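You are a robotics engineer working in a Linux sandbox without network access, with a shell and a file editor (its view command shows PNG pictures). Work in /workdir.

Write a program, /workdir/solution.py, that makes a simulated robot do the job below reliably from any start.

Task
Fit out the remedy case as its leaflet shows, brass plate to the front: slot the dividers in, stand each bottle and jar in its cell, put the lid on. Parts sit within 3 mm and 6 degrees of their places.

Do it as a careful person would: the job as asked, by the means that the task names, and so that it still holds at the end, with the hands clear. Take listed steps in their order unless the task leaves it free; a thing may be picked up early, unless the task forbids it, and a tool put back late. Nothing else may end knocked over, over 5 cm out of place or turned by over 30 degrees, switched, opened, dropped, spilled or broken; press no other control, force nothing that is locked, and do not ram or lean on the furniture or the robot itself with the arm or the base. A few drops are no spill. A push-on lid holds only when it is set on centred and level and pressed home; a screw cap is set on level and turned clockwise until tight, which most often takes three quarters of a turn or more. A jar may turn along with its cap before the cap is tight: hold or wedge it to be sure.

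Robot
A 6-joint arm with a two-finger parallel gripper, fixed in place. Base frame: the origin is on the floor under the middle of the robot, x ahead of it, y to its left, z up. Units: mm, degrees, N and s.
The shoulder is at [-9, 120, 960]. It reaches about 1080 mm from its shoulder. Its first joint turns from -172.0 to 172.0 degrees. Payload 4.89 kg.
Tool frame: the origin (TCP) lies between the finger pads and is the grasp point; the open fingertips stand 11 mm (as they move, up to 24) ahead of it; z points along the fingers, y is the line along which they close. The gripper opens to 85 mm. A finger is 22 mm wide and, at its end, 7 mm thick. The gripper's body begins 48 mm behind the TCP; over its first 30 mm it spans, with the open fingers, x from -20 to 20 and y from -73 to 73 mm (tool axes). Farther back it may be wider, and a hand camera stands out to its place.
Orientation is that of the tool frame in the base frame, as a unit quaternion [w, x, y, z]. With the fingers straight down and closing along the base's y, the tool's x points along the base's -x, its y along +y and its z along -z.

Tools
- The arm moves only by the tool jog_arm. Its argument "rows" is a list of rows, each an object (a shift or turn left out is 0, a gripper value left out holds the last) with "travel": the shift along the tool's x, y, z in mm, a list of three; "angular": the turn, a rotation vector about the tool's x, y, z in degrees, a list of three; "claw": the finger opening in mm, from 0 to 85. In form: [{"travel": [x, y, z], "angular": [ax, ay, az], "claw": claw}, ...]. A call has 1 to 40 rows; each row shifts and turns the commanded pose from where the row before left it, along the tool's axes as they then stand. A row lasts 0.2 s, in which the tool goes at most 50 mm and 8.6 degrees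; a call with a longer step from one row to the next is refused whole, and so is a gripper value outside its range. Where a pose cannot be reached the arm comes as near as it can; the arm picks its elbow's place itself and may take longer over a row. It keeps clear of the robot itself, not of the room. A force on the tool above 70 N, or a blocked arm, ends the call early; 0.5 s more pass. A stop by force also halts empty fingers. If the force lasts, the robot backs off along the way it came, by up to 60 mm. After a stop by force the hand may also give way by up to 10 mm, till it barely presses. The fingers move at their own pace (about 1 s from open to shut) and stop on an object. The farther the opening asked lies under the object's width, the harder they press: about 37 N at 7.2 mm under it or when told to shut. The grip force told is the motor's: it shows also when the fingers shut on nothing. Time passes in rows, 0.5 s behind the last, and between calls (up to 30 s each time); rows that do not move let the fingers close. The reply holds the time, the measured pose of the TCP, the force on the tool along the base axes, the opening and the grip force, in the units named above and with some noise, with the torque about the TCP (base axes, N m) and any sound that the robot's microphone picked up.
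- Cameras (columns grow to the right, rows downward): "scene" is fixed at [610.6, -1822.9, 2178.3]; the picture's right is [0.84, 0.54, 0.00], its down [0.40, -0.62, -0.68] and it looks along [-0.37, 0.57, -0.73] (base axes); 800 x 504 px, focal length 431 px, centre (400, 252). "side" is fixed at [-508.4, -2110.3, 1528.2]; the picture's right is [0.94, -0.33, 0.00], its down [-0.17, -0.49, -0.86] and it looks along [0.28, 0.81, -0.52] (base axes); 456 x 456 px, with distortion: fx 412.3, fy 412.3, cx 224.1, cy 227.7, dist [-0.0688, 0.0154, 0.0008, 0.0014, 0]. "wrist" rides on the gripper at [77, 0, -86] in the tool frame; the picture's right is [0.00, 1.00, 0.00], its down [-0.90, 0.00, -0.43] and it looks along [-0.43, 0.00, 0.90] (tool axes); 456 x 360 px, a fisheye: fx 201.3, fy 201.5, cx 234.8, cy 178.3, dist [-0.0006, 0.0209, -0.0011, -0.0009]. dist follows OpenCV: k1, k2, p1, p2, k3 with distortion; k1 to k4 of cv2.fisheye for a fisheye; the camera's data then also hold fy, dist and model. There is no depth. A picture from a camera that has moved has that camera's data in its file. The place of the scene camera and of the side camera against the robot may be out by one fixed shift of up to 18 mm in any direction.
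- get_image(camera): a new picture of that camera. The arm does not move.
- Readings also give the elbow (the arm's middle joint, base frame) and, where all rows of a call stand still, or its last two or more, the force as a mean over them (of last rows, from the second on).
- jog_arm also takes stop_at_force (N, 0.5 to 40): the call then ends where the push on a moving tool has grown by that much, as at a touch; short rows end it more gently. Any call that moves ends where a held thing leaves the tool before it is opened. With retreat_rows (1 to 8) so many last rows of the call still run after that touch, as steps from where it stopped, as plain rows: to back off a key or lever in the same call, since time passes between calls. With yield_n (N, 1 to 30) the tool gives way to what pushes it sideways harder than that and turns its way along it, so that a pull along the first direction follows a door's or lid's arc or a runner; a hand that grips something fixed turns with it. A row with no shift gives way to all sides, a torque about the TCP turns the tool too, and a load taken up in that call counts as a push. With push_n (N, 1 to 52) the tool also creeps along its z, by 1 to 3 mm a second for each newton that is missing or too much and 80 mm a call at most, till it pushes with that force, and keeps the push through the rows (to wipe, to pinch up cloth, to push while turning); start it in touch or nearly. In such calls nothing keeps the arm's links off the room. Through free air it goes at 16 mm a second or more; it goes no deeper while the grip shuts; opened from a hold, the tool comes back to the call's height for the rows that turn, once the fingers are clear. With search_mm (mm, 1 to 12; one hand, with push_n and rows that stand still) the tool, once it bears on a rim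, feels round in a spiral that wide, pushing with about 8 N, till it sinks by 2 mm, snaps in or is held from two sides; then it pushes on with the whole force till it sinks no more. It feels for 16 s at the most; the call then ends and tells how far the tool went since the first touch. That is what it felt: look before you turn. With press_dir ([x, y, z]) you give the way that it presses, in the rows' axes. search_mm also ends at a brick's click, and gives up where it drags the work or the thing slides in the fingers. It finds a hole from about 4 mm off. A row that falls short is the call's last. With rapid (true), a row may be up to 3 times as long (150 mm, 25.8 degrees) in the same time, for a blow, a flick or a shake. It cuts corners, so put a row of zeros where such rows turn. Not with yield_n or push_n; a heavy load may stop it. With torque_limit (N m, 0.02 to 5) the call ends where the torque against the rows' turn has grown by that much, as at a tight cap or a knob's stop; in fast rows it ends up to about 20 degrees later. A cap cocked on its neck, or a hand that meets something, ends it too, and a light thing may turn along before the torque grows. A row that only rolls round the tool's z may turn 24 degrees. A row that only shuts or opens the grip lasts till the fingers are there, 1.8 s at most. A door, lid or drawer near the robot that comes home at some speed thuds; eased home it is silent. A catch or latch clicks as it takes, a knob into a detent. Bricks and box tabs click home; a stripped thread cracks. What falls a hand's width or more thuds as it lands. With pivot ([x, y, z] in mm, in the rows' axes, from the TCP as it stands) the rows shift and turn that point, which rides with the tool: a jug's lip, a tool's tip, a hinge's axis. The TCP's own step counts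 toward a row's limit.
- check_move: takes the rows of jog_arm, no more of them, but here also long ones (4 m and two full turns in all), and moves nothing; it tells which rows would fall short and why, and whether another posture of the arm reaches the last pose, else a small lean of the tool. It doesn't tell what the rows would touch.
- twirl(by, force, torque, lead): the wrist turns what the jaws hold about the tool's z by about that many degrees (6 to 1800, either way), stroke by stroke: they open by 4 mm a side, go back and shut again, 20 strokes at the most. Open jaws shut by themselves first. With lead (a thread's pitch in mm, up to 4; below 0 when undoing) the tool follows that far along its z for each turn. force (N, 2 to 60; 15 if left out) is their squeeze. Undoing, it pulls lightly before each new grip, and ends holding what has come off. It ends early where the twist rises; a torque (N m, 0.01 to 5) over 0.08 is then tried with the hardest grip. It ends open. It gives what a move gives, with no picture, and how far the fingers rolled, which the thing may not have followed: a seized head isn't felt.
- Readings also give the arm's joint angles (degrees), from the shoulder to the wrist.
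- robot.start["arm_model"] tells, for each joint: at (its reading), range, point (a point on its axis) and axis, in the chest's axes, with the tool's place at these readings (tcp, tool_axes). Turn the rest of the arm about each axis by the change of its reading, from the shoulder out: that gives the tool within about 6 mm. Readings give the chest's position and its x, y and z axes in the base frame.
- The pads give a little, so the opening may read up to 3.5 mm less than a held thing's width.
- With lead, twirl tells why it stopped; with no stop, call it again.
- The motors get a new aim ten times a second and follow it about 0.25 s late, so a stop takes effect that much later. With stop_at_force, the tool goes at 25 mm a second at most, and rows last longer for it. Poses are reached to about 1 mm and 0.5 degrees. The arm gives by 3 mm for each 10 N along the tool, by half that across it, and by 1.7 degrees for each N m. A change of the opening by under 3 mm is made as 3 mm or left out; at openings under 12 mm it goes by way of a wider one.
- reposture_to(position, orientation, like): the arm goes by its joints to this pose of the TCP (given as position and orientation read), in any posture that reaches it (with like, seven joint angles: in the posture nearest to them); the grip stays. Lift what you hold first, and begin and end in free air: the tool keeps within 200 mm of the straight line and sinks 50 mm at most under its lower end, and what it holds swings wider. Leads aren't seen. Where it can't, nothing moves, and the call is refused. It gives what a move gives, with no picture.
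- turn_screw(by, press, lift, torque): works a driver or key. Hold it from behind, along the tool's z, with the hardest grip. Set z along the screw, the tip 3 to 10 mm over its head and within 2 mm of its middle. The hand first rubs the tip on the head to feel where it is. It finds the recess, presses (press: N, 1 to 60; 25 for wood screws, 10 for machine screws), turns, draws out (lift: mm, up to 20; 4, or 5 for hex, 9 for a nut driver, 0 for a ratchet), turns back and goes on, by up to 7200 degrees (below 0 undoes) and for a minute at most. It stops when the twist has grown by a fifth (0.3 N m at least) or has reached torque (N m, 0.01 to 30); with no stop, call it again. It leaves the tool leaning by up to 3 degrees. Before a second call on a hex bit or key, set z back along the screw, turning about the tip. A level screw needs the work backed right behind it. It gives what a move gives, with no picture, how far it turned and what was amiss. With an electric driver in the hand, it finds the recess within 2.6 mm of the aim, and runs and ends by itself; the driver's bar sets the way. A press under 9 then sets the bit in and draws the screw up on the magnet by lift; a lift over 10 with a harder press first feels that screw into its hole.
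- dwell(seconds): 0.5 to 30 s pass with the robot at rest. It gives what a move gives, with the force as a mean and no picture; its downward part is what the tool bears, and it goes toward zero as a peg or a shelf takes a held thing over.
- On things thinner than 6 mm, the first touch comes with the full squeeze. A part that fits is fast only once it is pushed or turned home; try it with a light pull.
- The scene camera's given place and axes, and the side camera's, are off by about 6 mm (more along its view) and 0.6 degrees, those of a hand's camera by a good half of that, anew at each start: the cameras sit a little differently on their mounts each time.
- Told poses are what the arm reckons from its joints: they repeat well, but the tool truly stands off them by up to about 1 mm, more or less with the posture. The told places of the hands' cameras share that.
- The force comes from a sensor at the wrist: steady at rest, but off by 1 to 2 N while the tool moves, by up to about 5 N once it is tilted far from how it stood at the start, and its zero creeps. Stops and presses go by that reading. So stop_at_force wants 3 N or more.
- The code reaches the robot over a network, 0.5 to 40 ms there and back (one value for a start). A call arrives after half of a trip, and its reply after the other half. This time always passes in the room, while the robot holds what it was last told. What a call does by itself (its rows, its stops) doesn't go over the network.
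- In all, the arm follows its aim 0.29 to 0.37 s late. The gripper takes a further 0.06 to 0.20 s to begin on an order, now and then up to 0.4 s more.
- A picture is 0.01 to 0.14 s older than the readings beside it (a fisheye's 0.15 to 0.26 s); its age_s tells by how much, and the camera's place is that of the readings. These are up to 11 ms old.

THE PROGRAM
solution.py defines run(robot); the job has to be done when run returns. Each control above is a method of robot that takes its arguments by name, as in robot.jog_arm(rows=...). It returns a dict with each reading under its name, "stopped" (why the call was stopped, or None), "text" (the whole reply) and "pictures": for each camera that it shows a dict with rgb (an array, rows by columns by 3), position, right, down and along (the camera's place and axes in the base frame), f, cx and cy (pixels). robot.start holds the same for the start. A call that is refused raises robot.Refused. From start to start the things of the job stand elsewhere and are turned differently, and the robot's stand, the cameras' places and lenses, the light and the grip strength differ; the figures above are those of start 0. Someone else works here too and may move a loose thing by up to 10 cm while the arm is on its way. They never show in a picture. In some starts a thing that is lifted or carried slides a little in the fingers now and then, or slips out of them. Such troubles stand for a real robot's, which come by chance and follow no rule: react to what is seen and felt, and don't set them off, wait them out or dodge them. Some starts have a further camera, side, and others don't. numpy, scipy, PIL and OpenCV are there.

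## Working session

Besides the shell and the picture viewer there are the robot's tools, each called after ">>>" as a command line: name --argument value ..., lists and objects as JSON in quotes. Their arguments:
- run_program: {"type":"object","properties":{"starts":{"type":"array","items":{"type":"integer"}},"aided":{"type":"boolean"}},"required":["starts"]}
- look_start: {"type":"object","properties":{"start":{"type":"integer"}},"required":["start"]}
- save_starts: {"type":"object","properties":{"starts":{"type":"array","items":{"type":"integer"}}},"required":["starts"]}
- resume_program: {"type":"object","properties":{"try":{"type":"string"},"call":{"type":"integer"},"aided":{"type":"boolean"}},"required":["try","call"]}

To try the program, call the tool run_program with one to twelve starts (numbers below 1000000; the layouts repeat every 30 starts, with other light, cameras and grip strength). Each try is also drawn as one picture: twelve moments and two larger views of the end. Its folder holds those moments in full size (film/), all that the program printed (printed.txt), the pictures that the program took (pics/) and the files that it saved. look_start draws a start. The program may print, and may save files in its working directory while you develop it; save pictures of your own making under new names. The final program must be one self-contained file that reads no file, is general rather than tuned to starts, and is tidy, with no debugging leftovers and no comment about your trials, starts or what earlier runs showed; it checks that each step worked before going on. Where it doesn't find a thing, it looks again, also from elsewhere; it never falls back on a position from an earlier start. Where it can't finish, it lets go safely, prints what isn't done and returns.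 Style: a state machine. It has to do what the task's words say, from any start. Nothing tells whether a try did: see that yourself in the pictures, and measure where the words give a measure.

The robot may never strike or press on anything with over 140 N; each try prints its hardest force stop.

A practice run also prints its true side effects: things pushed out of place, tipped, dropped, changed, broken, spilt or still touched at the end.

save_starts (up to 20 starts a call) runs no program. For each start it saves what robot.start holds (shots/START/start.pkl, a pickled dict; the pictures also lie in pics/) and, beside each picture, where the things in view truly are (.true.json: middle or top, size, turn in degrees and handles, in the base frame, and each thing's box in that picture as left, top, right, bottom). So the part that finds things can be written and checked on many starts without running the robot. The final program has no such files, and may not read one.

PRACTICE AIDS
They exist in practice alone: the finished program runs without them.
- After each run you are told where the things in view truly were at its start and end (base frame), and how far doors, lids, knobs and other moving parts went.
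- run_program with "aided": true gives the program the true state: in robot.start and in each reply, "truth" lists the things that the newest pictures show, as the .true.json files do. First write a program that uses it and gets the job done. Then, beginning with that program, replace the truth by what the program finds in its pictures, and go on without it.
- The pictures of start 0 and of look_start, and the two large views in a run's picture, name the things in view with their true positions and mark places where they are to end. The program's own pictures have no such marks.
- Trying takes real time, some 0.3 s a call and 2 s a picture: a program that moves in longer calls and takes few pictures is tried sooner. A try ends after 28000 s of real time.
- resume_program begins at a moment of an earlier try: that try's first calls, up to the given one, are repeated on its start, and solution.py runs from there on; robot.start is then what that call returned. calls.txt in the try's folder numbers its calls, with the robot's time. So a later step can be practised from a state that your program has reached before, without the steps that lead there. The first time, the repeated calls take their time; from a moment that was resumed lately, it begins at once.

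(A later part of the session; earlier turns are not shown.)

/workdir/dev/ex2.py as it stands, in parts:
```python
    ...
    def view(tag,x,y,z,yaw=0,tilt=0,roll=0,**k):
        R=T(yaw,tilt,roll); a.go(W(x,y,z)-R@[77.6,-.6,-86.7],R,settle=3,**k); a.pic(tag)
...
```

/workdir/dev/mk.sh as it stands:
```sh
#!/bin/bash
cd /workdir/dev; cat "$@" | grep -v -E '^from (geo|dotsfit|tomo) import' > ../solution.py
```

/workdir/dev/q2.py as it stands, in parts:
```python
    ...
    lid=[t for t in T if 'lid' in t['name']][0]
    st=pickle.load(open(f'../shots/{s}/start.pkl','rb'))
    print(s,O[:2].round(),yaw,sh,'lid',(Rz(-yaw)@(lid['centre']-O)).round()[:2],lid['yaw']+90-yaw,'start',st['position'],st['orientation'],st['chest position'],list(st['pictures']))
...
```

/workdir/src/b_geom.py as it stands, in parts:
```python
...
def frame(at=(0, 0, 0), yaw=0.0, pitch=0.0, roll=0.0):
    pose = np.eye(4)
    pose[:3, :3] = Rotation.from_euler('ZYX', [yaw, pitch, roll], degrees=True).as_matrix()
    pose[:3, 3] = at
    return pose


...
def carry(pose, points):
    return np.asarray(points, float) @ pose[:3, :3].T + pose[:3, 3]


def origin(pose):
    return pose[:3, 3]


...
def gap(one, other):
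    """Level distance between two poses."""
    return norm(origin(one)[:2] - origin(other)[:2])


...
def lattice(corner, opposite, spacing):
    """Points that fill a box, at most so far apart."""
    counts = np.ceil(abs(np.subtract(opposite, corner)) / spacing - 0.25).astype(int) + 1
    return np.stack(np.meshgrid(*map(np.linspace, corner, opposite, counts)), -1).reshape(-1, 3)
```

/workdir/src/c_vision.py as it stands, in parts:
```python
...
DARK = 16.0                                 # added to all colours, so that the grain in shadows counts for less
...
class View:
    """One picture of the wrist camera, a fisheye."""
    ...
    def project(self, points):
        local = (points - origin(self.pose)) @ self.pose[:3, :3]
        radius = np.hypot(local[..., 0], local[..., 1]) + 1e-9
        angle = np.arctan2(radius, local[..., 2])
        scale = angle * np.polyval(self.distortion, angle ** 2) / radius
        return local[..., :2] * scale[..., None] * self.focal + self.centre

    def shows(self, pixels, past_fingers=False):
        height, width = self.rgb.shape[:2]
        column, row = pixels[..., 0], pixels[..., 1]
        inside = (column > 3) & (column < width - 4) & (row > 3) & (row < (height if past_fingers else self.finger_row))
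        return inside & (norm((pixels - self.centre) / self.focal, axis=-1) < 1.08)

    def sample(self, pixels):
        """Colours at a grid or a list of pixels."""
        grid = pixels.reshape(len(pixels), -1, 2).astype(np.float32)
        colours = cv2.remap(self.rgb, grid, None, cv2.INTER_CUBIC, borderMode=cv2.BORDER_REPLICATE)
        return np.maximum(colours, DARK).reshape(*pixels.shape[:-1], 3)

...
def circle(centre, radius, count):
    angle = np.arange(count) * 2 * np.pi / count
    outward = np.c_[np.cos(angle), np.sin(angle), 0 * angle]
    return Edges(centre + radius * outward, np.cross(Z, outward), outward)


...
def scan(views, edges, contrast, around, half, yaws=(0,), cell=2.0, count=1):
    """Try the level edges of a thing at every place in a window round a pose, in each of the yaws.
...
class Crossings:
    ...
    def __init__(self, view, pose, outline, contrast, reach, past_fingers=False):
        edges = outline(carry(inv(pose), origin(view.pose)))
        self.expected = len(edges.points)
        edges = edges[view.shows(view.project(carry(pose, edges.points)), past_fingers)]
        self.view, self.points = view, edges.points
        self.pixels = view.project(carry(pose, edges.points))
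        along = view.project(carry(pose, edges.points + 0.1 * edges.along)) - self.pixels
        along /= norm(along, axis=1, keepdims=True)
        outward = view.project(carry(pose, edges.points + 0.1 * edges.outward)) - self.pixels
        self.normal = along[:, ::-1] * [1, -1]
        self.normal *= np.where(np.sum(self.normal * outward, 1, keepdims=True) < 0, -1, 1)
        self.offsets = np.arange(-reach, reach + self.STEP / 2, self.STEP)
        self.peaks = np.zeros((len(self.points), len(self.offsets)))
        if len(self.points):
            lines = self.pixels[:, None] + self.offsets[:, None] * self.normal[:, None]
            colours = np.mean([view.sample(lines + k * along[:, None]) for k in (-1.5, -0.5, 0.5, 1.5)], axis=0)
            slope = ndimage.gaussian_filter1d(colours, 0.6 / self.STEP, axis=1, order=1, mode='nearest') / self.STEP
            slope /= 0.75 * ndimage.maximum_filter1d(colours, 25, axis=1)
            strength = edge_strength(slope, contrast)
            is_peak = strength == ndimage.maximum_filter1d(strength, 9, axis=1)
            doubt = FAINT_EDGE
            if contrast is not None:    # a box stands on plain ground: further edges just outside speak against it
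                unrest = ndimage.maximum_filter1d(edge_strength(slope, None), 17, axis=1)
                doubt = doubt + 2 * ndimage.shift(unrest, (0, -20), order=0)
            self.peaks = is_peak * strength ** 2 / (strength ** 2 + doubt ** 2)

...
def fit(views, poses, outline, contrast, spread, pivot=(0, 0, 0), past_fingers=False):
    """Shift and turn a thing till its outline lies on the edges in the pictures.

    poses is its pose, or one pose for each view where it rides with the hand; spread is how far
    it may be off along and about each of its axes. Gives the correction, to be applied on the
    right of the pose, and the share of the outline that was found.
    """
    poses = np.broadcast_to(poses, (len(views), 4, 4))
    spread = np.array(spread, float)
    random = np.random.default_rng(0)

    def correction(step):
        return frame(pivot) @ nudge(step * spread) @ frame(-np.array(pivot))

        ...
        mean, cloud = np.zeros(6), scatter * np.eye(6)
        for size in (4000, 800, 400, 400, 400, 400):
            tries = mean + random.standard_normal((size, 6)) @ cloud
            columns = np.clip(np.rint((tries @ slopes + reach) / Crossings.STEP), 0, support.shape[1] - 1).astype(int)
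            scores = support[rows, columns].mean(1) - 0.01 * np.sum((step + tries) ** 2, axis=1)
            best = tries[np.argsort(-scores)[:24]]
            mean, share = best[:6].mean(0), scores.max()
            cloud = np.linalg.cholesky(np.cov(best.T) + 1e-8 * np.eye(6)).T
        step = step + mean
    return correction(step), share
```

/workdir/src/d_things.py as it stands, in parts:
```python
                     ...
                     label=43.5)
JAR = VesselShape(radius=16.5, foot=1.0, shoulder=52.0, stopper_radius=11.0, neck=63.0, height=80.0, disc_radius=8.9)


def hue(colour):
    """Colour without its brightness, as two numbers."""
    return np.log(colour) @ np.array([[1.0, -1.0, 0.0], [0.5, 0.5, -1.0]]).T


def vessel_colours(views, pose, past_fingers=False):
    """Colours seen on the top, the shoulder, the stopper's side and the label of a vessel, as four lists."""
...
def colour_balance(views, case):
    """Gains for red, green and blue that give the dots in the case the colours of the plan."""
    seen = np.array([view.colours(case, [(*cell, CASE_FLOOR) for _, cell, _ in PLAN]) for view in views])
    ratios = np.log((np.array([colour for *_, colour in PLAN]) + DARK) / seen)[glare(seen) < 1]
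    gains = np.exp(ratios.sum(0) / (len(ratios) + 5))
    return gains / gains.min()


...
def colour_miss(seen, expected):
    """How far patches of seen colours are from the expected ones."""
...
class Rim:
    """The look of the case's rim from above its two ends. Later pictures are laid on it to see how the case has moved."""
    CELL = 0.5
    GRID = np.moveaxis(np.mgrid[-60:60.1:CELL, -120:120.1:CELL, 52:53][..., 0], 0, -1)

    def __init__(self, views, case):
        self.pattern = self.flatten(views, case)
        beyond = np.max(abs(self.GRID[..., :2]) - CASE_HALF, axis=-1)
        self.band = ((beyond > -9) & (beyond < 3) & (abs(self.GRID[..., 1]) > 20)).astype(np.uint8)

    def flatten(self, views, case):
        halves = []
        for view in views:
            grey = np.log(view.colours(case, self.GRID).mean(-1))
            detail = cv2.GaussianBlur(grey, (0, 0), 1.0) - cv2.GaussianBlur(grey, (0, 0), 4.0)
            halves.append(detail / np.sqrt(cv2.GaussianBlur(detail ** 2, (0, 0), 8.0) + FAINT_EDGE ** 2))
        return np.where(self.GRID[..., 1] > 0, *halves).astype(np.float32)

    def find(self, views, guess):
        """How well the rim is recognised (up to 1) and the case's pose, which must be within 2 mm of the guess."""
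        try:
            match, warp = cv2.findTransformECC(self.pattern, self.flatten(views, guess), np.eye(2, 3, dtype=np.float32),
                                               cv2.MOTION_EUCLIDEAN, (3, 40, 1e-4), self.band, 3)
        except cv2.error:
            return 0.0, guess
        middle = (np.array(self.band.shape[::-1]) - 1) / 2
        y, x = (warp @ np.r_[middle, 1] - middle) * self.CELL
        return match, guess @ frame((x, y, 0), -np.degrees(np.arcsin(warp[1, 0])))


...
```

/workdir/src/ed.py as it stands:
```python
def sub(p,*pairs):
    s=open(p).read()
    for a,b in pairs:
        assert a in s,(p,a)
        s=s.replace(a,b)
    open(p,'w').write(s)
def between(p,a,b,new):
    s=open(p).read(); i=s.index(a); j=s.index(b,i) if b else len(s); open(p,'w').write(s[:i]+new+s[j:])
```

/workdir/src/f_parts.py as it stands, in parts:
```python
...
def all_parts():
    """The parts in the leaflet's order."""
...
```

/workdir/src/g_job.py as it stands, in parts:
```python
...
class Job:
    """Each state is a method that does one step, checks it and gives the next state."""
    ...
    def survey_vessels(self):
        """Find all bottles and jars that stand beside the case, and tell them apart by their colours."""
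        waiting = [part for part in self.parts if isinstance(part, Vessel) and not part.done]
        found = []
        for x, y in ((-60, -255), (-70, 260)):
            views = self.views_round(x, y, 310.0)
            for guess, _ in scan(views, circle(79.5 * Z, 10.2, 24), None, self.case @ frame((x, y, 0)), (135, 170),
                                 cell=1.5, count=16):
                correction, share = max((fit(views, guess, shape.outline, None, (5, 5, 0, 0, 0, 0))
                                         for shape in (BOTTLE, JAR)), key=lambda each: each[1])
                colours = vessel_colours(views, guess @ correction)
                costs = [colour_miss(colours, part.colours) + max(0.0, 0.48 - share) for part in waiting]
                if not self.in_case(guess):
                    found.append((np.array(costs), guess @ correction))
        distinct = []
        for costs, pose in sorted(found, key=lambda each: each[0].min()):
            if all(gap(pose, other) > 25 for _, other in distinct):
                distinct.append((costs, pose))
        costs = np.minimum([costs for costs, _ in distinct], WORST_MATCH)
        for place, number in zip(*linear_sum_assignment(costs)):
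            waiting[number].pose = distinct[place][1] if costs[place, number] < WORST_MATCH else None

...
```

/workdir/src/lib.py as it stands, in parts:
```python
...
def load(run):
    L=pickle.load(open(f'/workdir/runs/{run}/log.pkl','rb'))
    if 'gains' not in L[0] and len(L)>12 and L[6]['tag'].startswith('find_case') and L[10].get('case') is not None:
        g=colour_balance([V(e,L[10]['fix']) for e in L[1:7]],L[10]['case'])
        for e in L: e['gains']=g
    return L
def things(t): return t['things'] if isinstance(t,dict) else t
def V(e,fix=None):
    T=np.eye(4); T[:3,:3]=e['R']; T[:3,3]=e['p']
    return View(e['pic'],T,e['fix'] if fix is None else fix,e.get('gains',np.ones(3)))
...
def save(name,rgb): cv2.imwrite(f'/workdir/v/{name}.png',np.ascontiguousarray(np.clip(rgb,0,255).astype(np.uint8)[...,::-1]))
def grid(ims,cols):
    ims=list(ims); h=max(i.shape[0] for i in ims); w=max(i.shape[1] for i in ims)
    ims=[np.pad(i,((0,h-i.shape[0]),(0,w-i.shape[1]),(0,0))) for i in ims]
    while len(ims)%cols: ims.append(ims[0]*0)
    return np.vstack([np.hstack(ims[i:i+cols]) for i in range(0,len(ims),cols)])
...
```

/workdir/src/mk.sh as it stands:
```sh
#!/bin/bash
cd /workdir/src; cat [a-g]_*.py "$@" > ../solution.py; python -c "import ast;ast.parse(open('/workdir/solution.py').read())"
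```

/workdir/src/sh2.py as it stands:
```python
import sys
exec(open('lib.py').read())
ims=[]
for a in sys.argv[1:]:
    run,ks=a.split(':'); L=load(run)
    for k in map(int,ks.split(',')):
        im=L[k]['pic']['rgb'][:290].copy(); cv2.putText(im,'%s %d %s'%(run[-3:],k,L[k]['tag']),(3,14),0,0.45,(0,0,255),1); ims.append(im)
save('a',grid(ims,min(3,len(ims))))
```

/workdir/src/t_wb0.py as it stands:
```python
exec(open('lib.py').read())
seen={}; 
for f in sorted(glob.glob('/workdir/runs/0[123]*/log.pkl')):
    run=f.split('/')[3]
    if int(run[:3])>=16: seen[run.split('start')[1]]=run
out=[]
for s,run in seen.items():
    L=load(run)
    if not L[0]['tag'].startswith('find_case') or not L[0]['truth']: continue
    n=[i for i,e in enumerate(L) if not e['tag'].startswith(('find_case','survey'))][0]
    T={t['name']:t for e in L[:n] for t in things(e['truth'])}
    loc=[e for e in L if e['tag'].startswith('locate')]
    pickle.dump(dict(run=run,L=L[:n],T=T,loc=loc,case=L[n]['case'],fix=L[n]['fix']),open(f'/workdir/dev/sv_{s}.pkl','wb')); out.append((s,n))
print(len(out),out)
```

```bash
cd /workdir/src; head -5 ../runs/031_start211/dev.txt | cut -c1-400; awk '/ rose jar t/{f=1} /^locate rose/{f=0} f' ../runs/031_start211/dev.txt | grep -v "rim\|case \[" | cut -c1-150 | head -60; python sh2.py 031_start211:15,16,17,377,384,385
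```

```text
find_case short divider 1 t 0.0
  case [693.3  38.5 752.6] -4.074451293105028 [-3.2  0.3 -1.9 -0.8  0.4  0.2] [100. 103. 100.]
survey short divider 1 t 26.1
   short [-0.2 0.7 -0.6]  short [-0.3 0.8 -0.6]  short [-1.4 0.8 -0.6]  short [-1.5 0.9 -0.6]  long  [-0.4 0.5 -0.6]  hawth [-1.  0.6 -0.6]  valer [-0.5 0.2 -0.6]  arnic [-0.  0.3 -0.6]  thyme [ 0.4 0.6 -0.6]  yarro [ 0.6 0.1 -0.6]  viole [-0.2 -0.4 -0.6]  marig [ 0.4 -0.2 -0.6]  sage  [-0.6 -0.6 -0.6]  linde [-1.  0.9 -0.6]  lid [ 0.6 1.3 -0.1] 
record short divider 1 t 63.8
search rose jar t 603.1
   linde [-0.6 0.7 -0.6] 
hunt rose jar t 618.8
   refine #117 0.37 true [-137.9  198.6  -25.4] tilt 0
   refine #121 0.24 true [323.1 -32.7  17.2] tilt 0
   refine #125 0.23 true [25.8 19.6 -6.5] tilt 0
   found [-16. -37.  50.] normal 90 up 0 true [-100.8  221.3  -10.6] tilt 0
verify rose jar t 698.1
   fit #130  [-3.3  1.3 -0.9  0.   0.   0. ] 0.31 true [-94.5 222.6  -9.6] tilt 0
press rose jar t 707.6
  ! trouble it is not in its place
search rose jar t 711.5
   linde [-1.8 1.7 -0.6] 
hunt rose jar t 726.4
   refine #149 0.30 true [-127.1 -218.2  -29. ] tilt 0
   refine #153 0.24 true [-256.8  -27.7 -103. ] tilt 0
   refine #157 0.21 true [18.3  5.2 -3.3] tilt 0
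  ! trouble it is not to be seen
search rose jar t 804.0
   linde [-1.5 1.6 -0.6] 
hunt rose jar t 826.5
   refine #179 0.31 true [194.5 159.9 -16.9] tilt 0
   refine #183 0.23 true [-324.   -29.6  -23.5] tilt 0
   refine #187 0.23 true [-18.5 -92.8   8.5] tilt 0
  ! trouble it is not to be seen
search rose jar t 903.5
   linde [-2.  0.1 -0.6] 
hunt rose jar t 926.7
   refine #209 0.36 true [  26.9 -275.   -12.2] tilt 0
   refine #213 0.24 true [309.8 -96.1 -39.8] tilt 0
   refine #217 0.26 true [-0.4  1.9 -1.5] tilt 0
   found [-18. -72.  50.] normal 90 up 0 true [-98.8 256.7 -10.6] tilt 0
approach rose jar t 1003.6
   grip [ 0.  0. 88.] tilt 0
pick rose jar t 1013.0
  ! trouble the fingers shut to 10 mm
search rose jar t 1019.7
   linde [-1.9 -0.3 -0.6] 
hunt rose jar t 1035.4
   refine #239 0.33 true [-145.6  201.5  -22.3] tilt 0
   refine #243 0.24 true [325.2  19.7 -15.1] tilt 0
   refine #247 0.23 true [ 63.4 -55.9   3.6] tilt 0
  ! trouble it is not to be seen
search rose jar t 1113.2
   linde [-2.2 0.5 -0.6] 
hunt rose jar t 1137.8
   refine #269 0.30 true [ 74.1 238.2 -19.7] tilt 0
   refine #273 0.21 true [324.1  45.   -9.1] tilt 0
   refine #277 0.25 true [-8.6 -1.  -3.4] tilt 0
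  ! trouble it is not to be seen
search rose jar t 1215.1
   linde [-1.8 1.5 -0.6] 
hunt rose jar t 1238.7
   refine #299 0.30 true [-150.5  203.1  -18.7] tilt 0
   refine #303 0.23 true [-302.8  117.6  -35.8] tilt 0
   refine #307 0.23 true [-65.9  69.4   7.8] tilt 0
  ! trouble it is not to be seen
search rose jar t 1315.7
   linde [-1.6 0.8 -0.6] 
hunt rose jar t 1338.0
```

View /workdir/v/a.png

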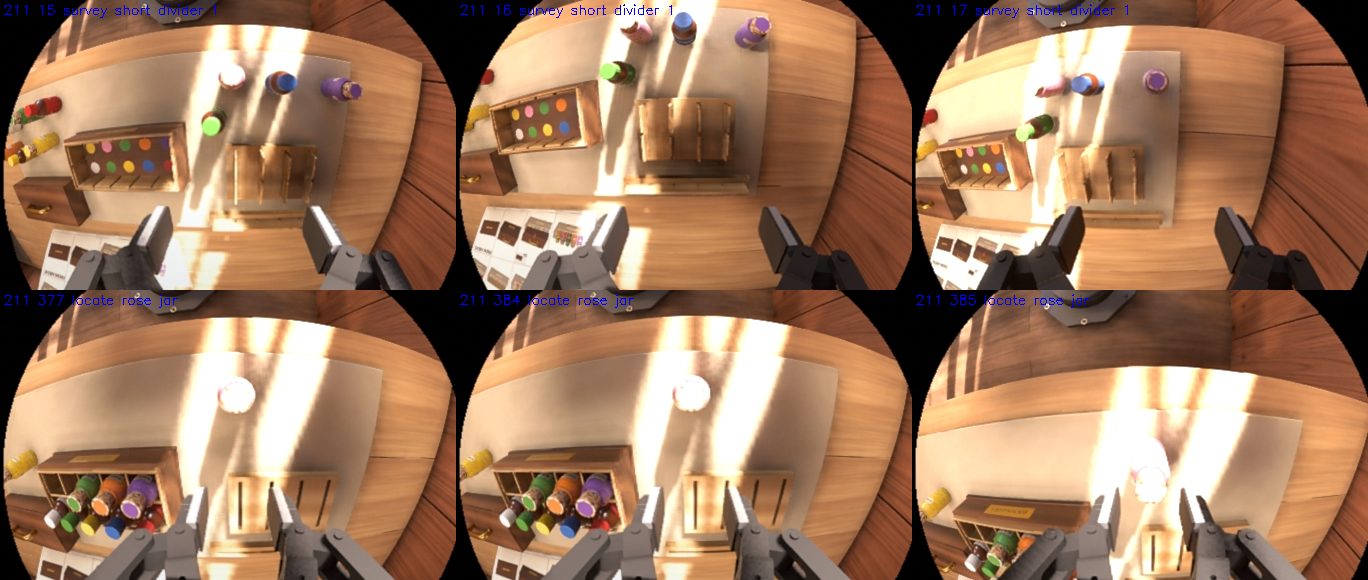

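```bash
cd /workdir/src; cat > t_gl.py <<'E'
exec(open('lib.py').read())
L=load('031_start211'); P=frame((590,231,752.3)); ims=[]
for k in [15,16,17,102,103,104,107,108,109,114,115,116,125,126,127,128,217,218,219,220,377,385,164,165,166,194,195,196,254,255]:
    v=V(L[k]); c=np.rint(v.project(carry(P,40*Z))).astype(int)
    im=np.pad(L[k]['pic']['rgb'],((60,60),(60,60),(0,0)))[max(c[1]+20,0):max(c[1]+20,0)+80,max(c[0]+20,0):max(c[0]+20,0)+80]
    im=cv2.resize(im,(200,200),interpolation=cv2.INTER_CUBIC); cc,s=fit([v],P,JAR.outline,None,(1,1,0,0,0,0)); cv2.putText(im,'%d %.2f'%(k,s),(3,14),0,0.45,(0,0,255),1); ims.append(im)
save('a',grid(ims,6))
E
python t_gl.py
```

```text
(no output)
```

View /workdir/v/a.png

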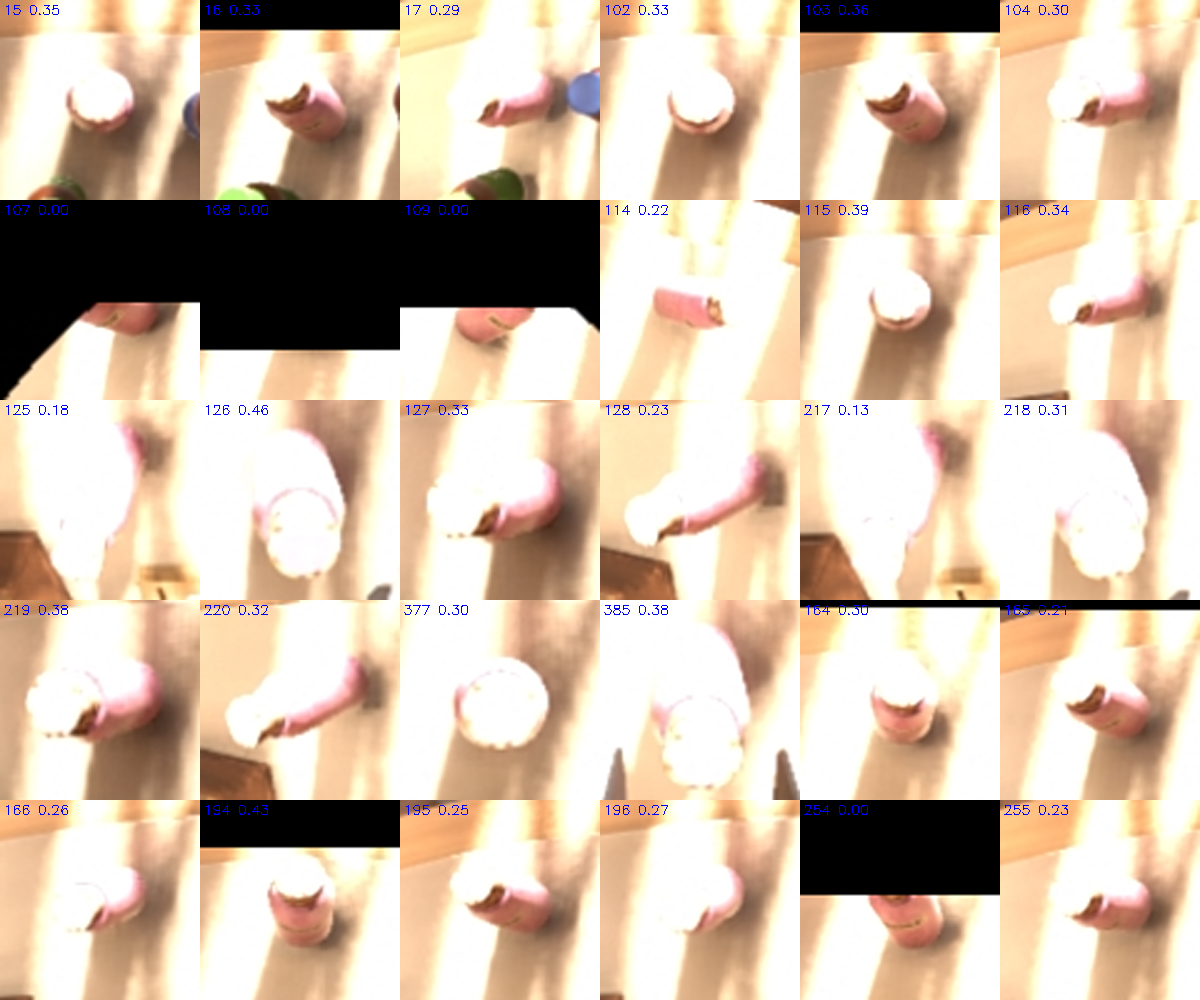

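```bash
cd /workdir/src; python - <<'E'
from ed import *
sub('c_vision.py',("        self.peaks = np.zeros((len(self.points), len(self.offsets)))\n","        self.peaks = np.zeros((len(self.points), len(self.offsets)))\n        self.blinded = 0        # how many points are lost in white\n"),
("            slope = ndimage.gaussian_filter1d(colours","            self.blinded = np.sum(view.sample(self.pixels).min(-1) > 240 + DARK)\n            slope = ndimage.gaussian_filter1d(colours"),
("        step = step + mean\n    return correction(step), share\n","        step = step + mean\n    return correction(step), share / (1 - 0.65 * sum(each.blinded for each in found) / len(rows))\n"),
("and the share of the outline that was found.","and the share of the outline that was found, of what can be seen."))
E
sed -i 's/0\[123\]\*/03*/; s/>=16/>=31/' t_wb0.py; python t_wb0.py
cat > t_gl2.py <<'E'
exec(open('lib.py').read())
L=load('031_start211'); P=frame((590,231,752.6)); case=L[20]['case']; rose=all_parts()[13]
ks=[i for i,e in enumerate(L) if e['tag'].startswith('search rose')][3::6]
SC={'top':circle(79.5*Z,10.2,24),'sh':circle(50*Z,16.3,24),'foot':circle(1*Z,16.3,24),'both':circle(50*Z,16.3,24)+circle(1*Z,16.3,24),'all':circle(50*Z,16.3,24)+circle(1*Z,16.3,24)+circle(79.5*Z,10.2,24)}
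for k in [15]+ks:
    views=[V(e) for e in L[k:k+3]]; t=''
    for n,E in SC.items():
        c=scan(views,E,None,case@frame((-70,260,0)),(135,170),cell=1.5,count=30); r=[(i,g) for i,(g,_) in enumerate(c) if gap(g,P)<10]
        t+=' %s %s'%(n,'%d(%.0f)'%(r[0][0],gap(r[0][1],P)) if r else '-')
    c,s=fit(views,P,JAR.outline,None,(5,5,0,0,0,0))
    print(k,t,'share %.2f col %.2f'%(s,colour_miss(vessel_colours(views,P@c),rose.colours)),origin(c))
for k in (377,384,385): print(fit([V(L[k])],P,JAR.outline,None,(6,6,0,0,0,0),past_fingers=True)[1])
E
python t_gl2.py
```

```text
12 [('197', 24), ('199', 24), ('210', 24), ('211', 24), ('212', 24), ('213', 24), ('214', 24), ('215', 24), ('216', 24), ('217', 24), ('218', 24), ('219', 24)]
15  top 9(1) sh 21(2) foot 8(6) both 10(2) all 6(2) share 0.41 col 0.13 [-0.83  0.27  0.  ]
102  top 5(1) sh 24(2) foot 14(7) both 17(2) all 8(2) share 0.45 col 0.12 [-0.51  0.52  0.  ]
134  top 8(1) sh - foot 14(0) both - all 7(0) share 0.47 col 0.10 [-1.14  0.73  0.  ]
164  top - sh - foot - both - all 24(0) share 0.41 col 0.10 [-0.88  1.28  0.  ]
194  top - sh - foot 1(2) both 18(1) all 14(1) share 0.42 col 0.10 [-0.57  0.94  0.  ]
224  top 20(1) sh - foot 7(4) both 13(2) all 7(2) share 0.48 col 0.10 [-0.78  0.88  0.  ]
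254  top 27(3) sh - foot 0(1) both 4(1) all 2(1) share 0.46 col 0.11 [-1.3   0.57  0.  ]
284  top 6(3) sh 13(2) foot 0(3) both 0(3) all 1(3) share 0.50 col 0.11 [-0.39  0.07  0.  ]
314  top 15(2) sh 6(2) foot 2(0) both 0(2) all 3(2) share 0.48 col 0.13 [-0.64  1.08  0.  ]
344  top 6(2) sh - foot - both - all 6(0) share 0.46 col 0.10 [-1.42  0.38  0.  ]
374  top 6(2) sh - foot - both 4(2) all 7(2) share 0.52 col 0.10 [-0.33  0.77  0.  ]
381  top 9(2) sh 28(6) foot 4(2) both 11(2) all 6(2) share 0.50 col 0.11 [-0.3   1.48  0.  ]
0.4750564805120979
0.53777910670593
0.5780223283571435
```

```bash
cd /workdir/src; python - <<'E'
from ed import *
sub('g_job.py',("""scan(views, circle(79.5 * Z, 10.2, 24), None, self.case @ frame((x, y, 0)), (135, 170),
                                 cell=1.5, count=16):""","scan(views, VESSEL_RINGS, None, self.case @ frame((x, y, 0)), (135, 170), cell=1.5, count=20):"))
sub('d_things.py',("disc_radius=8.9)\n","disc_radius=8.9)\nVESSEL_RINGS = circle(1.0 * Z, 16.3, 24) + circle(50.0 * Z, 16.3, 24) + circle(79.5 * Z, 10.2, 48)    # of both, roughly\n"))
E
cat > t_sv.py <<'E'
import sys
exec(open('lib.py').read())
cv2.setNumThreads(1)
_lsa=linear_sum_assignment; _scan=scan; M={}
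def linear_sum_assignment(C): M['C']=C; return _lsa(C)
def scan(*a,**k): r=_scan(*a,**k); M['scan'].append(r); return r
def one(f):
    d=pickle.load(open(f,'rb')); L=d['L']; case=d['case']
    if len(L)!=24: return []
    g=colour_balance([V(e,d['fix']) for e in L[1:7]],case)
    for e in L: e['gains']=g
    j=Job.__new__(Job); j.parts=all_parts(); j.case=case; j.views_round=lambda x,y,h:[V(e) for e in (L[12:15] if y<0 else L[15:18])]; M['scan']=[]
    j.survey_vessels(); C=M['C']; a,b=_lsa(C); tot=C[a,b].sum(); T={t['name']:t for e in L[12:18] for t in things(e['truth'])}; out=[]
    for i,k in zip(a,b):
        p=j.parts[5+k]; t=frame([t for n,t in T.items() if p.name.split()[0] in n][0]['centre']); C2=C.copy(); C2[i,k]=1; m=C2[_lsa(C2)].sum()-tot
        rank=min([n for r in M['scan'] for n,(g,_) in enumerate(r) if gap(g,t)<8]+[99])
        out.append((-1 if p.pose is None else m if gap(p.pose,t)<5 else -2,f[16:-4],p.name[:4],C[i,k],rank,np.delete(C,a,0).min()))
    return out
if __name__=='__main__':
    from multiprocessing import Pool
    O=sum(Pool(2).map(one,sorted(glob.glob('/workdir/dev/sv_*.pkl'))),[])
    print(len(O),' | '.join('%.3f %s %s %.2f r%d'%o[:5] for o in sorted(O)[:14]))
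    print('ranks',[(o[4],o[1],o[2]) for o in sorted(O,key=lambda o:-o[4])[:10]]); print('false',sorted({(round(float(o[5]),2),o[1]) for o in O})[:8])
E
time OMP_NUM_THREADS=1 OPENBLAS_NUM_THREADS=1 python t_sv.py
```

```text
580 0.043 91 rose 0.20 r3 | 0.045 211 rose 0.20 r8 | 0.047 184 arni 0.10 r3 | 0.047 184 yarr 0.11 r0 | 0.053 90 rose 0.19 r3 | 0.057 150 rose 0.18 r3 | 0.058 151 rose 0.18 r3 | 0.062 159 rose 0.18 r3 | 0.071 186 rose 0.17 r3 | 0.083 210 rose 0.16 r2 | 0.085 210 vale 0.16 r0 | 0.088 100 lind 0.15 r5 | 0.095 159 hawt 0.11 r1 | 0.095 193 viol 0.14 r2
ranks [(8, '157', 'lind'), (8, '211', 'rose'), (5, '100', 'lind'), (5, '101', 'lind'), (5, '102', 'lind'), (5, '103', 'mari'), (5, '104', 'lind'), (5, '105', 'lind'), (5, '106', 'lind'), (5, '107', 'lind')]
false [(0.24, '100'), (0.24, '101'), (0.24, '102'), (0.24, '103'), (0.24, '104'), (0.24, '105'), (0.24, '106'), (0.24, '107')]
real	2m48.795s
user	5m8.849s
sys	0m4.003s
```

>>> save_starts --starts '[240,241,242,243,244,245,246,247,248,249,250,251,252,253,254,255,256,257,258,259]'

```text
shots/240: start.pkl, pics/000_scene.true.json, pics/000_wrist.true.json, pics/000_side.true.json
shots/241: start.pkl, pics/000_scene.true.json, pics/000_wrist.true.json, pics/000_side.true.json
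shots/242: start.pkl, pics/000_scene.true.json, pics/000_wrist.true.json, pics/000_side.true.json
shots/243: start.pkl, pics/000_scene.true.json, pics/000_wrist.true.json, pics/000_side.true.json
shots/244: start.pkl, pics/000_scene.true.json, pics/000_wrist.true.json, pics/000_side.true.json
shots/245: start.pkl, pics/000_scene.true.json, pics/000_wrist.true.json, pics/000_side.true.json
shots/246: start.pkl, pics/000_scene.true.json, pics/000_wrist.true.json, pics/000_side.true.json
shots/247: start.pkl, pics/000_scene.true.json, pics/000_wrist.true.json, pics/000_side.true.json
shots/248: start.pkl, pics/000_scene.true.json, pics/000_wrist.true.json, pics/000_side.true.json
shots/249: start.pkl, pics/000_scene.true.json, pics/000_wrist.true.json, pics/000_side.true.json
shots/250: start.pkl, pics/000_scene.true.json, pics/000_wrist.true.json, pics/000_side.true.json
shots/251: start.pkl, pics/000_scene.true.json, pics/000_wrist.true.json, pics/000_side.true.json
shots/252: start.pkl, pics/000_scene.true.json, pics/000_wrist.true.json, pics/000_side.true.json
shots/253: start.pkl, pics/000_scene.true.json, pics/000_wrist.true.json, pics/000_side.true.json
shots/254: start.pkl, pics/000_scene.true.json, pics/000_wrist.true.json, pics/000_side.true.json
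shots/255: start.pkl, pics/000_scene.true.json, pics/000_wrist.true.json, pics/000_side.true.json
shots/256: start.pkl, pics/000_scene.true.json, pics/000_wrist.true.json, pics/000_side.true.json
shots/257: start.pkl, pics/000_scene.true.json, pics/000_wrist.true.json, pics/000_side.true.json
shots/258: start.pkl, pics/000_scene.true.json, pics/000_wrist.true.json, pics/000_side.true.json
shots/259: start.pkl, pics/000_scene.true.json, pics/000_wrist.true.json, pics/000_side.true.json
```

>>> save_starts --starts '[211,184,157,197,199,220,221,222,223,224,225,226,227,228,229]'

```text
shots/211: start.pkl, pics/000_scene.true.json, pics/000_wrist.true.json, pics/000_side.true.json
shots/184: start.pkl, pics/000_scene.true.json, pics/000_wrist.true.json, pics/000_side.true.json
shots/157: start.pkl, pics/000_scene.true.json, pics/000_wrist.true.json, pics/000_side.true.json
shots/197: start.pkl, pics/000_scene.true.json, pics/000_wrist.true.json, pics/000_side.true.json
shots/199: start.pkl, pics/000_scene.true.json, pics/000_wrist.true.json, pics/000_side.true.json
shots/220: start.pkl, pics/000_scene.true.json, pics/000_wrist.true.json, pics/000_side.true.json
shots/221: start.pkl, pics/000_scene.true.json, pics/000_wrist.true.json, pics/000_side.true.json
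shots/222: start.pkl, pics/000_scene.true.json, pics/000_wrist.true.json, pics/000_side.true.json
shots/223: start.pkl, pics/000_scene.true.json, pics/000_wrist.true.json, pics/000_side.true.json
shots/224: start.pkl, pics/000_scene.true.json, pics/000_wrist.true.json, pics/000_side.true.json
shots/225: start.pkl, pics/000_scene.true.json, pics/000_wrist.true.json, pics/000_side.true.json
shots/226: start.pkl, pics/000_scene.true.json, pics/000_wrist.true.json, pics/000_side.true.json
shots/227: start.pkl, pics/000_scene.true.json, pics/000_wrist.true.json, pics/000_side.true.json
shots/228: start.pkl, pics/000_scene.true.json, pics/000_wrist.true.json, pics/000_side.true.json
shots/229: start.pkl, pics/000_scene.true.json, pics/000_wrist.true.json, pics/000_side.true.json
```

```bash
ls /workdir/shots | wc -l; ls -R /workdir/shots/211; head -c 600 /workdir/shots/211/pics/*scene.true.json
```

```text
55
/workdir/shots/211:
pics
start.pkl

/workdir/shots/211/pics:
000_scene.json
000_scene.png
000_scene.true.json
000_side.json
000_side.png
000_side.true.json
000_wrist.json
000_wrist.png
000_wrist.true.json
{"time_s": 0.0, "things": [{"name": "short divider", "centre": [748.0, 346.0, 775.0], "size": [3.0, 81.0, 40.0], "yaw": -94.0, "tilt": 0, "foot_top_z": [755.0, 795.0], "box": [519, 84, 532, 88]}, {"name": "short divider", "centre": [745.0, 306.0, 775.0], "size": [3.0, 81.0, 40.0], "yaw": -94.0, "tilt": 0, "foot_top_z": [755.0, 795.0], "box": [522, 86, 535, 92]}, {"name": "short divider", "centre": [743.0, 266.0, 775.0], "size": [3.0, 81.0, 40.0], "yaw": -94.0, "tilt": 0, "foot_top_z": [755.0, 795.0], "box": [523, 89, 537, 94]}, {"name": "short divider", "centre": [740.0, 226.0, 775.0], "size":
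```

>>> save_starts --starts '[270,271,272,273,274,275,276,277,278,279,280,281,282,283,284,285,286,287,288,289]'

```text
shots/270: start.pkl, pics/000_scene.true.json, pics/000_wrist.true.json, pics/000_side.true.json
shots/271: start.pkl, pics/000_scene.true.json, pics/000_wrist.true.json, pics/000_side.true.json
shots/272: start.pkl, pics/000_scene.true.json, pics/000_wrist.true.json, pics/000_side.true.json
shots/273: start.pkl, pics/000_scene.true.json, pics/000_wrist.true.json, pics/000_side.true.json
shots/274: start.pkl, pics/000_scene.true.json, pics/000_wrist.true.json, pics/000_side.true.json
shots/275: start.pkl, pics/000_scene.true.json, pics/000_wrist.true.json, pics/000_side.true.json
shots/276: start.pkl, pics/000_scene.true.json, pics/000_wrist.true.json, pics/000_side.true.json
shots/277: start.pkl, pics/000_scene.true.json, pics/000_wrist.true.json, pics/000_side.true.json
shots/278: start.pkl, pics/000_scene.true.json, pics/000_wrist.true.json, pics/000_side.true.json
shots/279: start.pkl, pics/000_scene.true.json, pics/000_wrist.true.json, pics/000_side.true.json
shots/280: start.pkl, pics/000_scene.true.json, pics/000_wrist.true.json, pics/000_side.true.json
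shots/281: start.pkl, pics/000_scene.true.json, pics/000_wrist.true.json, pics/000_side.true.json
shots/282: start.pkl, pics/000_scene.true.json, pics/000_wrist.true.json, pics/000_side.true.json
shots/283: start.pkl, pics/000_scene.true.json, pics/000_wrist.true.json, pics/000_side.true.json
shots/284: start.pkl, pics/000_scene.true.json, pics/000_wrist.true.json, pics/000_side.true.json
shots/285: start.pkl, pics/000_scene.true.json, pics/000_wrist.true.json, pics/000_side.true.json
shots/286: start.pkl, pics/000_scene.true.json, pics/000_wrist.true.json, pics/000_side.true.json
shots/287: start.pkl, pics/000_scene.true.json, pics/000_wrist.true.json, pics/000_side.true.json
shots/288: start.pkl, pics/000_scene.true.json, pics/000_wrist.true.json, pics/000_side.true.json
shots/289: start.pkl, pics/000_scene.true.json, pics/000_wrist.true.json, pics/000_side.true.json
```

>>> save_starts --starts '[300,301,302,303,304,305,306,307,308,309,310,311,312,313,314,315,316,317,318,319]'

```text
shots/300: start.pkl, pics/000_scene.true.json, pics/000_wrist.true.json, pics/000_side.true.json
shots/301: start.pkl, pics/000_scene.true.json, pics/000_wrist.true.json, pics/000_side.true.json
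shots/302: start.pkl, pics/000_scene.true.json, pics/000_wrist.true.json, pics/000_side.true.json
shots/303: start.pkl, pics/000_scene.true.json, pics/000_wrist.true.json, pics/000_side.true.json
shots/304: start.pkl, pics/000_scene.true.json, pics/000_wrist.true.json, pics/000_side.true.json
shots/305: start.pkl, pics/000_scene.true.json, pics/000_wrist.true.json, pics/000_side.true.json
shots/306: start.pkl, pics/000_scene.true.json, pics/000_wrist.true.json, pics/000_side.true.json
shots/307: start.pkl, pics/000_scene.true.json, pics/000_wrist.true.json, pics/000_side.true.json
shots/308: start.pkl, pics/000_scene.true.json, pics/000_wrist.true.json, pics/000_side.true.json
shots/309: start.pkl, pics/000_scene.true.json, pics/000_wrist.true.json, pics/000_side.true.json
shots/310: start.pkl, pics/000_scene.true.json, pics/000_wrist.true.json, pics/000_side.true.json
shots/311: start.pkl, pics/000_scene.true.json, pics/000_wrist.true.json, pics/000_side.true.json
shots/312: start.pkl, pics/000_scene.true.json, pics/000_wrist.true.json, pics/000_side.true.json
shots/313: start.pkl, pics/000_scene.true.json, pics/000_wrist.true.json, pics/000_side.true.json
shots/314: start.pkl, pics/000_scene.true.json, pics/000_wrist.true.json, pics/000_side.true.json
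shots/315: start.pkl, pics/000_scene.true.json, pics/000_wrist.true.json, pics/000_side.true.json
shots/316: start.pkl, pics/000_scene.true.json, pics/000_wrist.true.json, pics/000_side.true.json
shots/317: start.pkl, pics/000_scene.true.json, pics/000_wrist.true.json, pics/000_side.true.json
shots/318: start.pkl, pics/000_scene.true.json, pics/000_wrist.true.json, pics/000_side.true.json
shots/319: start.pkl, pics/000_scene.true.json, pics/000_wrist.true.json, pics/000_side.true.json
```

>>> save_starts --starts '[330,331,332,333,334,335,336,337,338,339,340,341,342,343,344,345,346,347,348,349]'

```text
shots/330: start.pkl, pics/000_scene.true.json, pics/000_wrist.true.json, pics/000_side.true.json
shots/331: start.pkl, pics/000_scene.true.json, pics/000_wrist.true.json, pics/000_side.true.json
shots/332: start.pkl, pics/000_scene.true.json, pics/000_wrist.true.json, pics/000_side.true.json
shots/333: start.pkl, pics/000_scene.true.json, pics/000_wrist.true.json, pics/000_side.true.json
shots/334: start.pkl, pics/000_scene.true.json, pics/000_wrist.true.json, pics/000_side.true.json
shots/335: start.pkl, pics/000_scene.true.json, pics/000_wrist.true.json, pics/000_side.true.json
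shots/336: start.pkl, pics/000_scene.true.json, pics/000_wrist.true.json, pics/000_side.true.json
shots/337: start.pkl, pics/000_scene.true.json, pics/000_wrist.true.json, pics/000_side.true.json
shots/338: start.pkl, pics/000_scene.true.json, pics/000_wrist.true.json, pics/000_side.true.json
shots/339: start.pkl, pics/000_scene.true.json, pics/000_wrist.true.json, pics/000_side.true.json
shots/340: start.pkl, pics/000_scene.true.json, pics/000_wrist.true.json, pics/000_side.true.json
shots/341: start.pkl, pics/000_scene.true.json, pics/000_wrist.true.json, pics/000_side.true.json
shots/342: start.pkl, pics/000_scene.true.json, pics/000_wrist.true.json, pics/000_side.true.json
shots/343: start.pkl, pics/000_scene.true.json, pics/000_wrist.true.json, pics/000_side.true.json
shots/344: start.pkl, pics/000_scene.true.json, pics/000_wrist.true.json, pics/000_side.true.json
shots/345: start.pkl, pics/000_scene.true.json, pics/000_wrist.true.json, pics/000_side.true.json
shots/346: start.pkl, pics/000_scene.true.json, pics/000_wrist.true.json, pics/000_side.true.json
shots/347: start.pkl, pics/000_scene.true.json, pics/000_wrist.true.json, pics/000_side.true.json
shots/348: start.pkl, pics/000_scene.true.json, pics/000_wrist.true.json, pics/000_side.true.json
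shots/349: start.pkl, pics/000_scene.true.json, pics/000_wrist.true.json, pics/000_side.true.json
```

>>> save_starts --starts '[360,361,362,363,364,365,366,367,368,369,370,371,372,373,374,375,376,377,378,379]'

```text
shots/360: start.pkl, pics/000_scene.true.json, pics/000_wrist.true.json, pics/000_side.true.json
shots/361: start.pkl, pics/000_scene.true.json, pics/000_wrist.true.json, pics/000_side.true.json
shots/362: start.pkl, pics/000_scene.true.json, pics/000_wrist.true.json, pics/000_side.true.json
shots/363: start.pkl, pics/000_scene.true.json, pics/000_wrist.true.json, pics/000_side.true.json
shots/364: start.pkl, pics/000_scene.true.json, pics/000_wrist.true.json, pics/000_side.true.json
shots/365: start.pkl, pics/000_scene.true.json, pics/000_wrist.true.json, pics/000_side.true.json
shots/366: start.pkl, pics/000_scene.true.json, pics/000_wrist.true.json, pics/000_side.true.json
shots/367: start.pkl, pics/000_scene.true.json, pics/000_wrist.true.json, pics/000_side.true.json
shots/368: start.pkl, pics/000_scene.true.json, pics/000_wrist.true.json, pics/000_side.true.json
shots/369: start.pkl, pics/000_scene.true.json, pics/000_wrist.true.json, pics/000_side.true.json
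shots/370: start.pkl, pics/000_scene.true.json, pics/000_wrist.true.json, pics/000_side.true.json
shots/371: start.pkl, pics/000_scene.true.json, pics/000_wrist.true.json, pics/000_side.true.json
shots/372: start.pkl, pics/000_scene.true.json, pics/000_wrist.true.json, pics/000_side.true.json
shots/373: start.pkl, pics/000_scene.true.json, pics/000_wrist.true.json, pics/000_side.true.json
shots/374: start.pkl, pics/000_scene.true.json, pics/000_wrist.true.json, pics/000_side.true.json
shots/375: start.pkl, pics/000_scene.true.json, pics/000_wrist.true.json, pics/000_side.true.json
shots/376: start.pkl, pics/000_scene.true.json, pics/000_wrist.true.json, pics/000_side.true.json
shots/377: start.pkl, pics/000_scene.true.json, pics/000_wrist.true.json, pics/000_side.true.json
shots/378: start.pkl, pics/000_scene.true.json, pics/000_wrist.true.json, pics/000_side.true.json
shots/379: start.pkl, pics/000_scene.true.json, pics/000_wrist.true.json, pics/000_side.true.json
```

>>> save_starts --starts '[390,391,392,393,394,395,396,397,398,399,400,401,402,403,404,405,406,407,408,409]'

```text
shots/390: start.pkl, pics/000_scene.true.json, pics/000_wrist.true.json, pics/000_side.true.json
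shots/391: start.pkl, pics/000_scene.true.json, pics/000_wrist.true.json, pics/000_side.true.json
shots/392: start.pkl, pics/000_scene.true.json, pics/000_wrist.true.json, pics/000_side.true.json
shots/393: start.pkl, pics/000_scene.true.json, pics/000_wrist.true.json, pics/000_side.true.json
shots/394: start.pkl, pics/000_scene.true.json, pics/000_wrist.true.json, pics/000_side.true.json
shots/395: start.pkl, pics/000_scene.true.json, pics/000_wrist.true.json, pics/000_side.true.json
shots/396: start.pkl, pics/000_scene.true.json, pics/000_wrist.true.json, pics/000_side.true.json
shots/397: start.pkl, pics/000_scene.true.json, pics/000_wrist.true.json, pics/000_side.true.json
shots/398: start.pkl, pics/000_scene.true.json, pics/000_wrist.true.json, pics/000_side.true.json
shots/399: start.pkl, pics/000_scene.true.json, pics/000_wrist.true.json, pics/000_side.true.json
shots/400: start.pkl, pics/000_scene.true.json, pics/000_wrist.true.json, pics/000_side.true.json
shots/401: start.pkl, pics/000_scene.true.json, pics/000_wrist.true.json, pics/000_side.true.json
shots/402: start.pkl, pics/000_scene.true.json, pics/000_wrist.true.json, pics/000_side.true.json
shots/403: start.pkl, pics/000_scene.true.json, pics/000_wrist.true.json, pics/000_side.true.json
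shots/404: start.pkl, pics/000_scene.true.json, pics/000_wrist.true.json, pics/000_side.true.json
shots/405: start.pkl, pics/000_scene.true.json, pics/000_wrist.true.json, pics/000_side.true.json
shots/406: start.pkl, pics/000_scene.true.json, pics/000_wrist.true.json, pics/000_side.true.json
shots/407: start.pkl, pics/000_scene.true.json, pics/000_wrist.true.json, pics/000_side.true.json
shots/408: start.pkl, pics/000_scene.true.json, pics/000_wrist.true.json, pics/000_side.true.json
shots/409: start.pkl, pics/000_scene.true.json, pics/000_wrist.true.json, pics/000_side.true.json
```

```bash
cd /workdir/src; cat > t_scr.py <<'E'
exec(open('lib.py').read())
import json
R=[]
for d in glob.glob('/workdir/shots/*'):
    s=int(d.split('/')[-1])
    if s<150: continue
    st=pickle.load(open(d+'/start.pkl','rb')); p=st['pictures']['wrist']; v=View(p,np.eye(4),np.zeros(6),1)
    T={t['name']+str(t['centre']):t for c in('scene','wrist') for t in json.load(open(d+f'/pics/000_{c}.true.json'))['things']}
    t=[t for t in T.values() if 'long' in t['name']][0]; case=frame((*t['centre'][:2],752),t['yaw']+90)@frame((-128,-250,0))
    px=v.project(carry(case,lattice((-160,-390,0),(160,390,0),10))); c=v.sample(px)[v.shows(px,True)]-16
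    R.append((s,np.mean(c.min(1)>240),np.mean(c.max(1)>250),np.median(c.mean(1)),*np.median(hue(c+16),0),p['rgb'][:290]))
A=np.array([r[:6] for r in R]); print(len(A))
for k,n in ((1,'white'),(2,'sat'),(3,'bright'),(-3,'dark'),(4,'red'),(-4,'green'),(5,'yellow'),(-5,'blue')):
    o=np.argsort(-np.sign(k)*A[:,abs(k)])[:12 if k==1 else 6]; print(n,' '.join('%d:%.2f'%(A[i,0],A[i,abs(k)]) for i in o))
ims=[]
for i in [*np.argsort(-A[:,1])[:12],*np.argsort(A[:,3])[:4],*np.argsort(A[:,5])[:2],*np.argsort(-A[:,4])[:2]]:
    im=cv2.resize(R[i][6],None,fx=.66,fy=.66); cv2.putText(im,str(R[i][0]),(3,14),0,0.5,(0,255,255),1); ims.append(im)
save('a',grid(ims,5))
E
python t_scr.py
```

```text
135
white 157:0.31 349:0.18 258:0.14 313:0.14 336:0.11 339:0.11 249:0.10 360:0.10 377:0.10 405:0.10 250:0.10 252:0.08
sat 349:0.62 157:0.59 346:0.53 377:0.50 336:0.50 302:0.47
bright 349:218.58 157:217.30 336:204.13 346:202.04 249:195.86 257:193.58
dark 315:46.83 255:67.20 369:89.60 396:102.19 395:103.61 379:105.18
red 199:0.37 345:0.32 398:0.29 400:0.28 241:0.27 393:0.27
green 157:0.04 349:0.05 373:0.05 405:0.07 346:0.08 250:0.09
yellow 199:0.55 400:0.53 345:0.51 398:0.51 394:0.49 224:0.48
blue 373:0.07 405:0.08 315:0.08 157:0.09 250:0.20 334:0.22
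```

View /workdir/v/a.png

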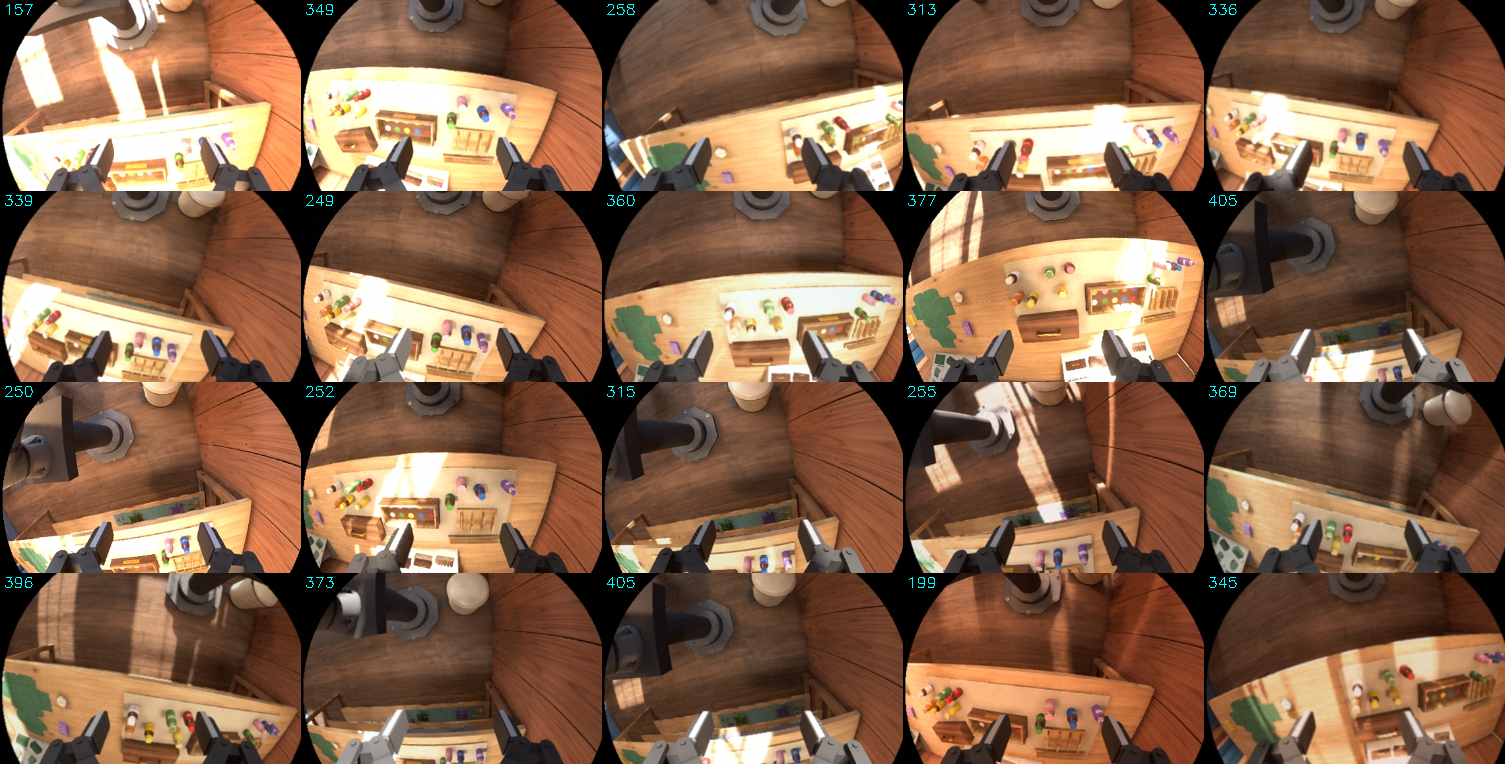

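```bash
cd /workdir/src; ./mk.sh x_dev.py; cp [a-g]_*.py x_*.py lib.py ../bak8/
```

```text
(no output)
```

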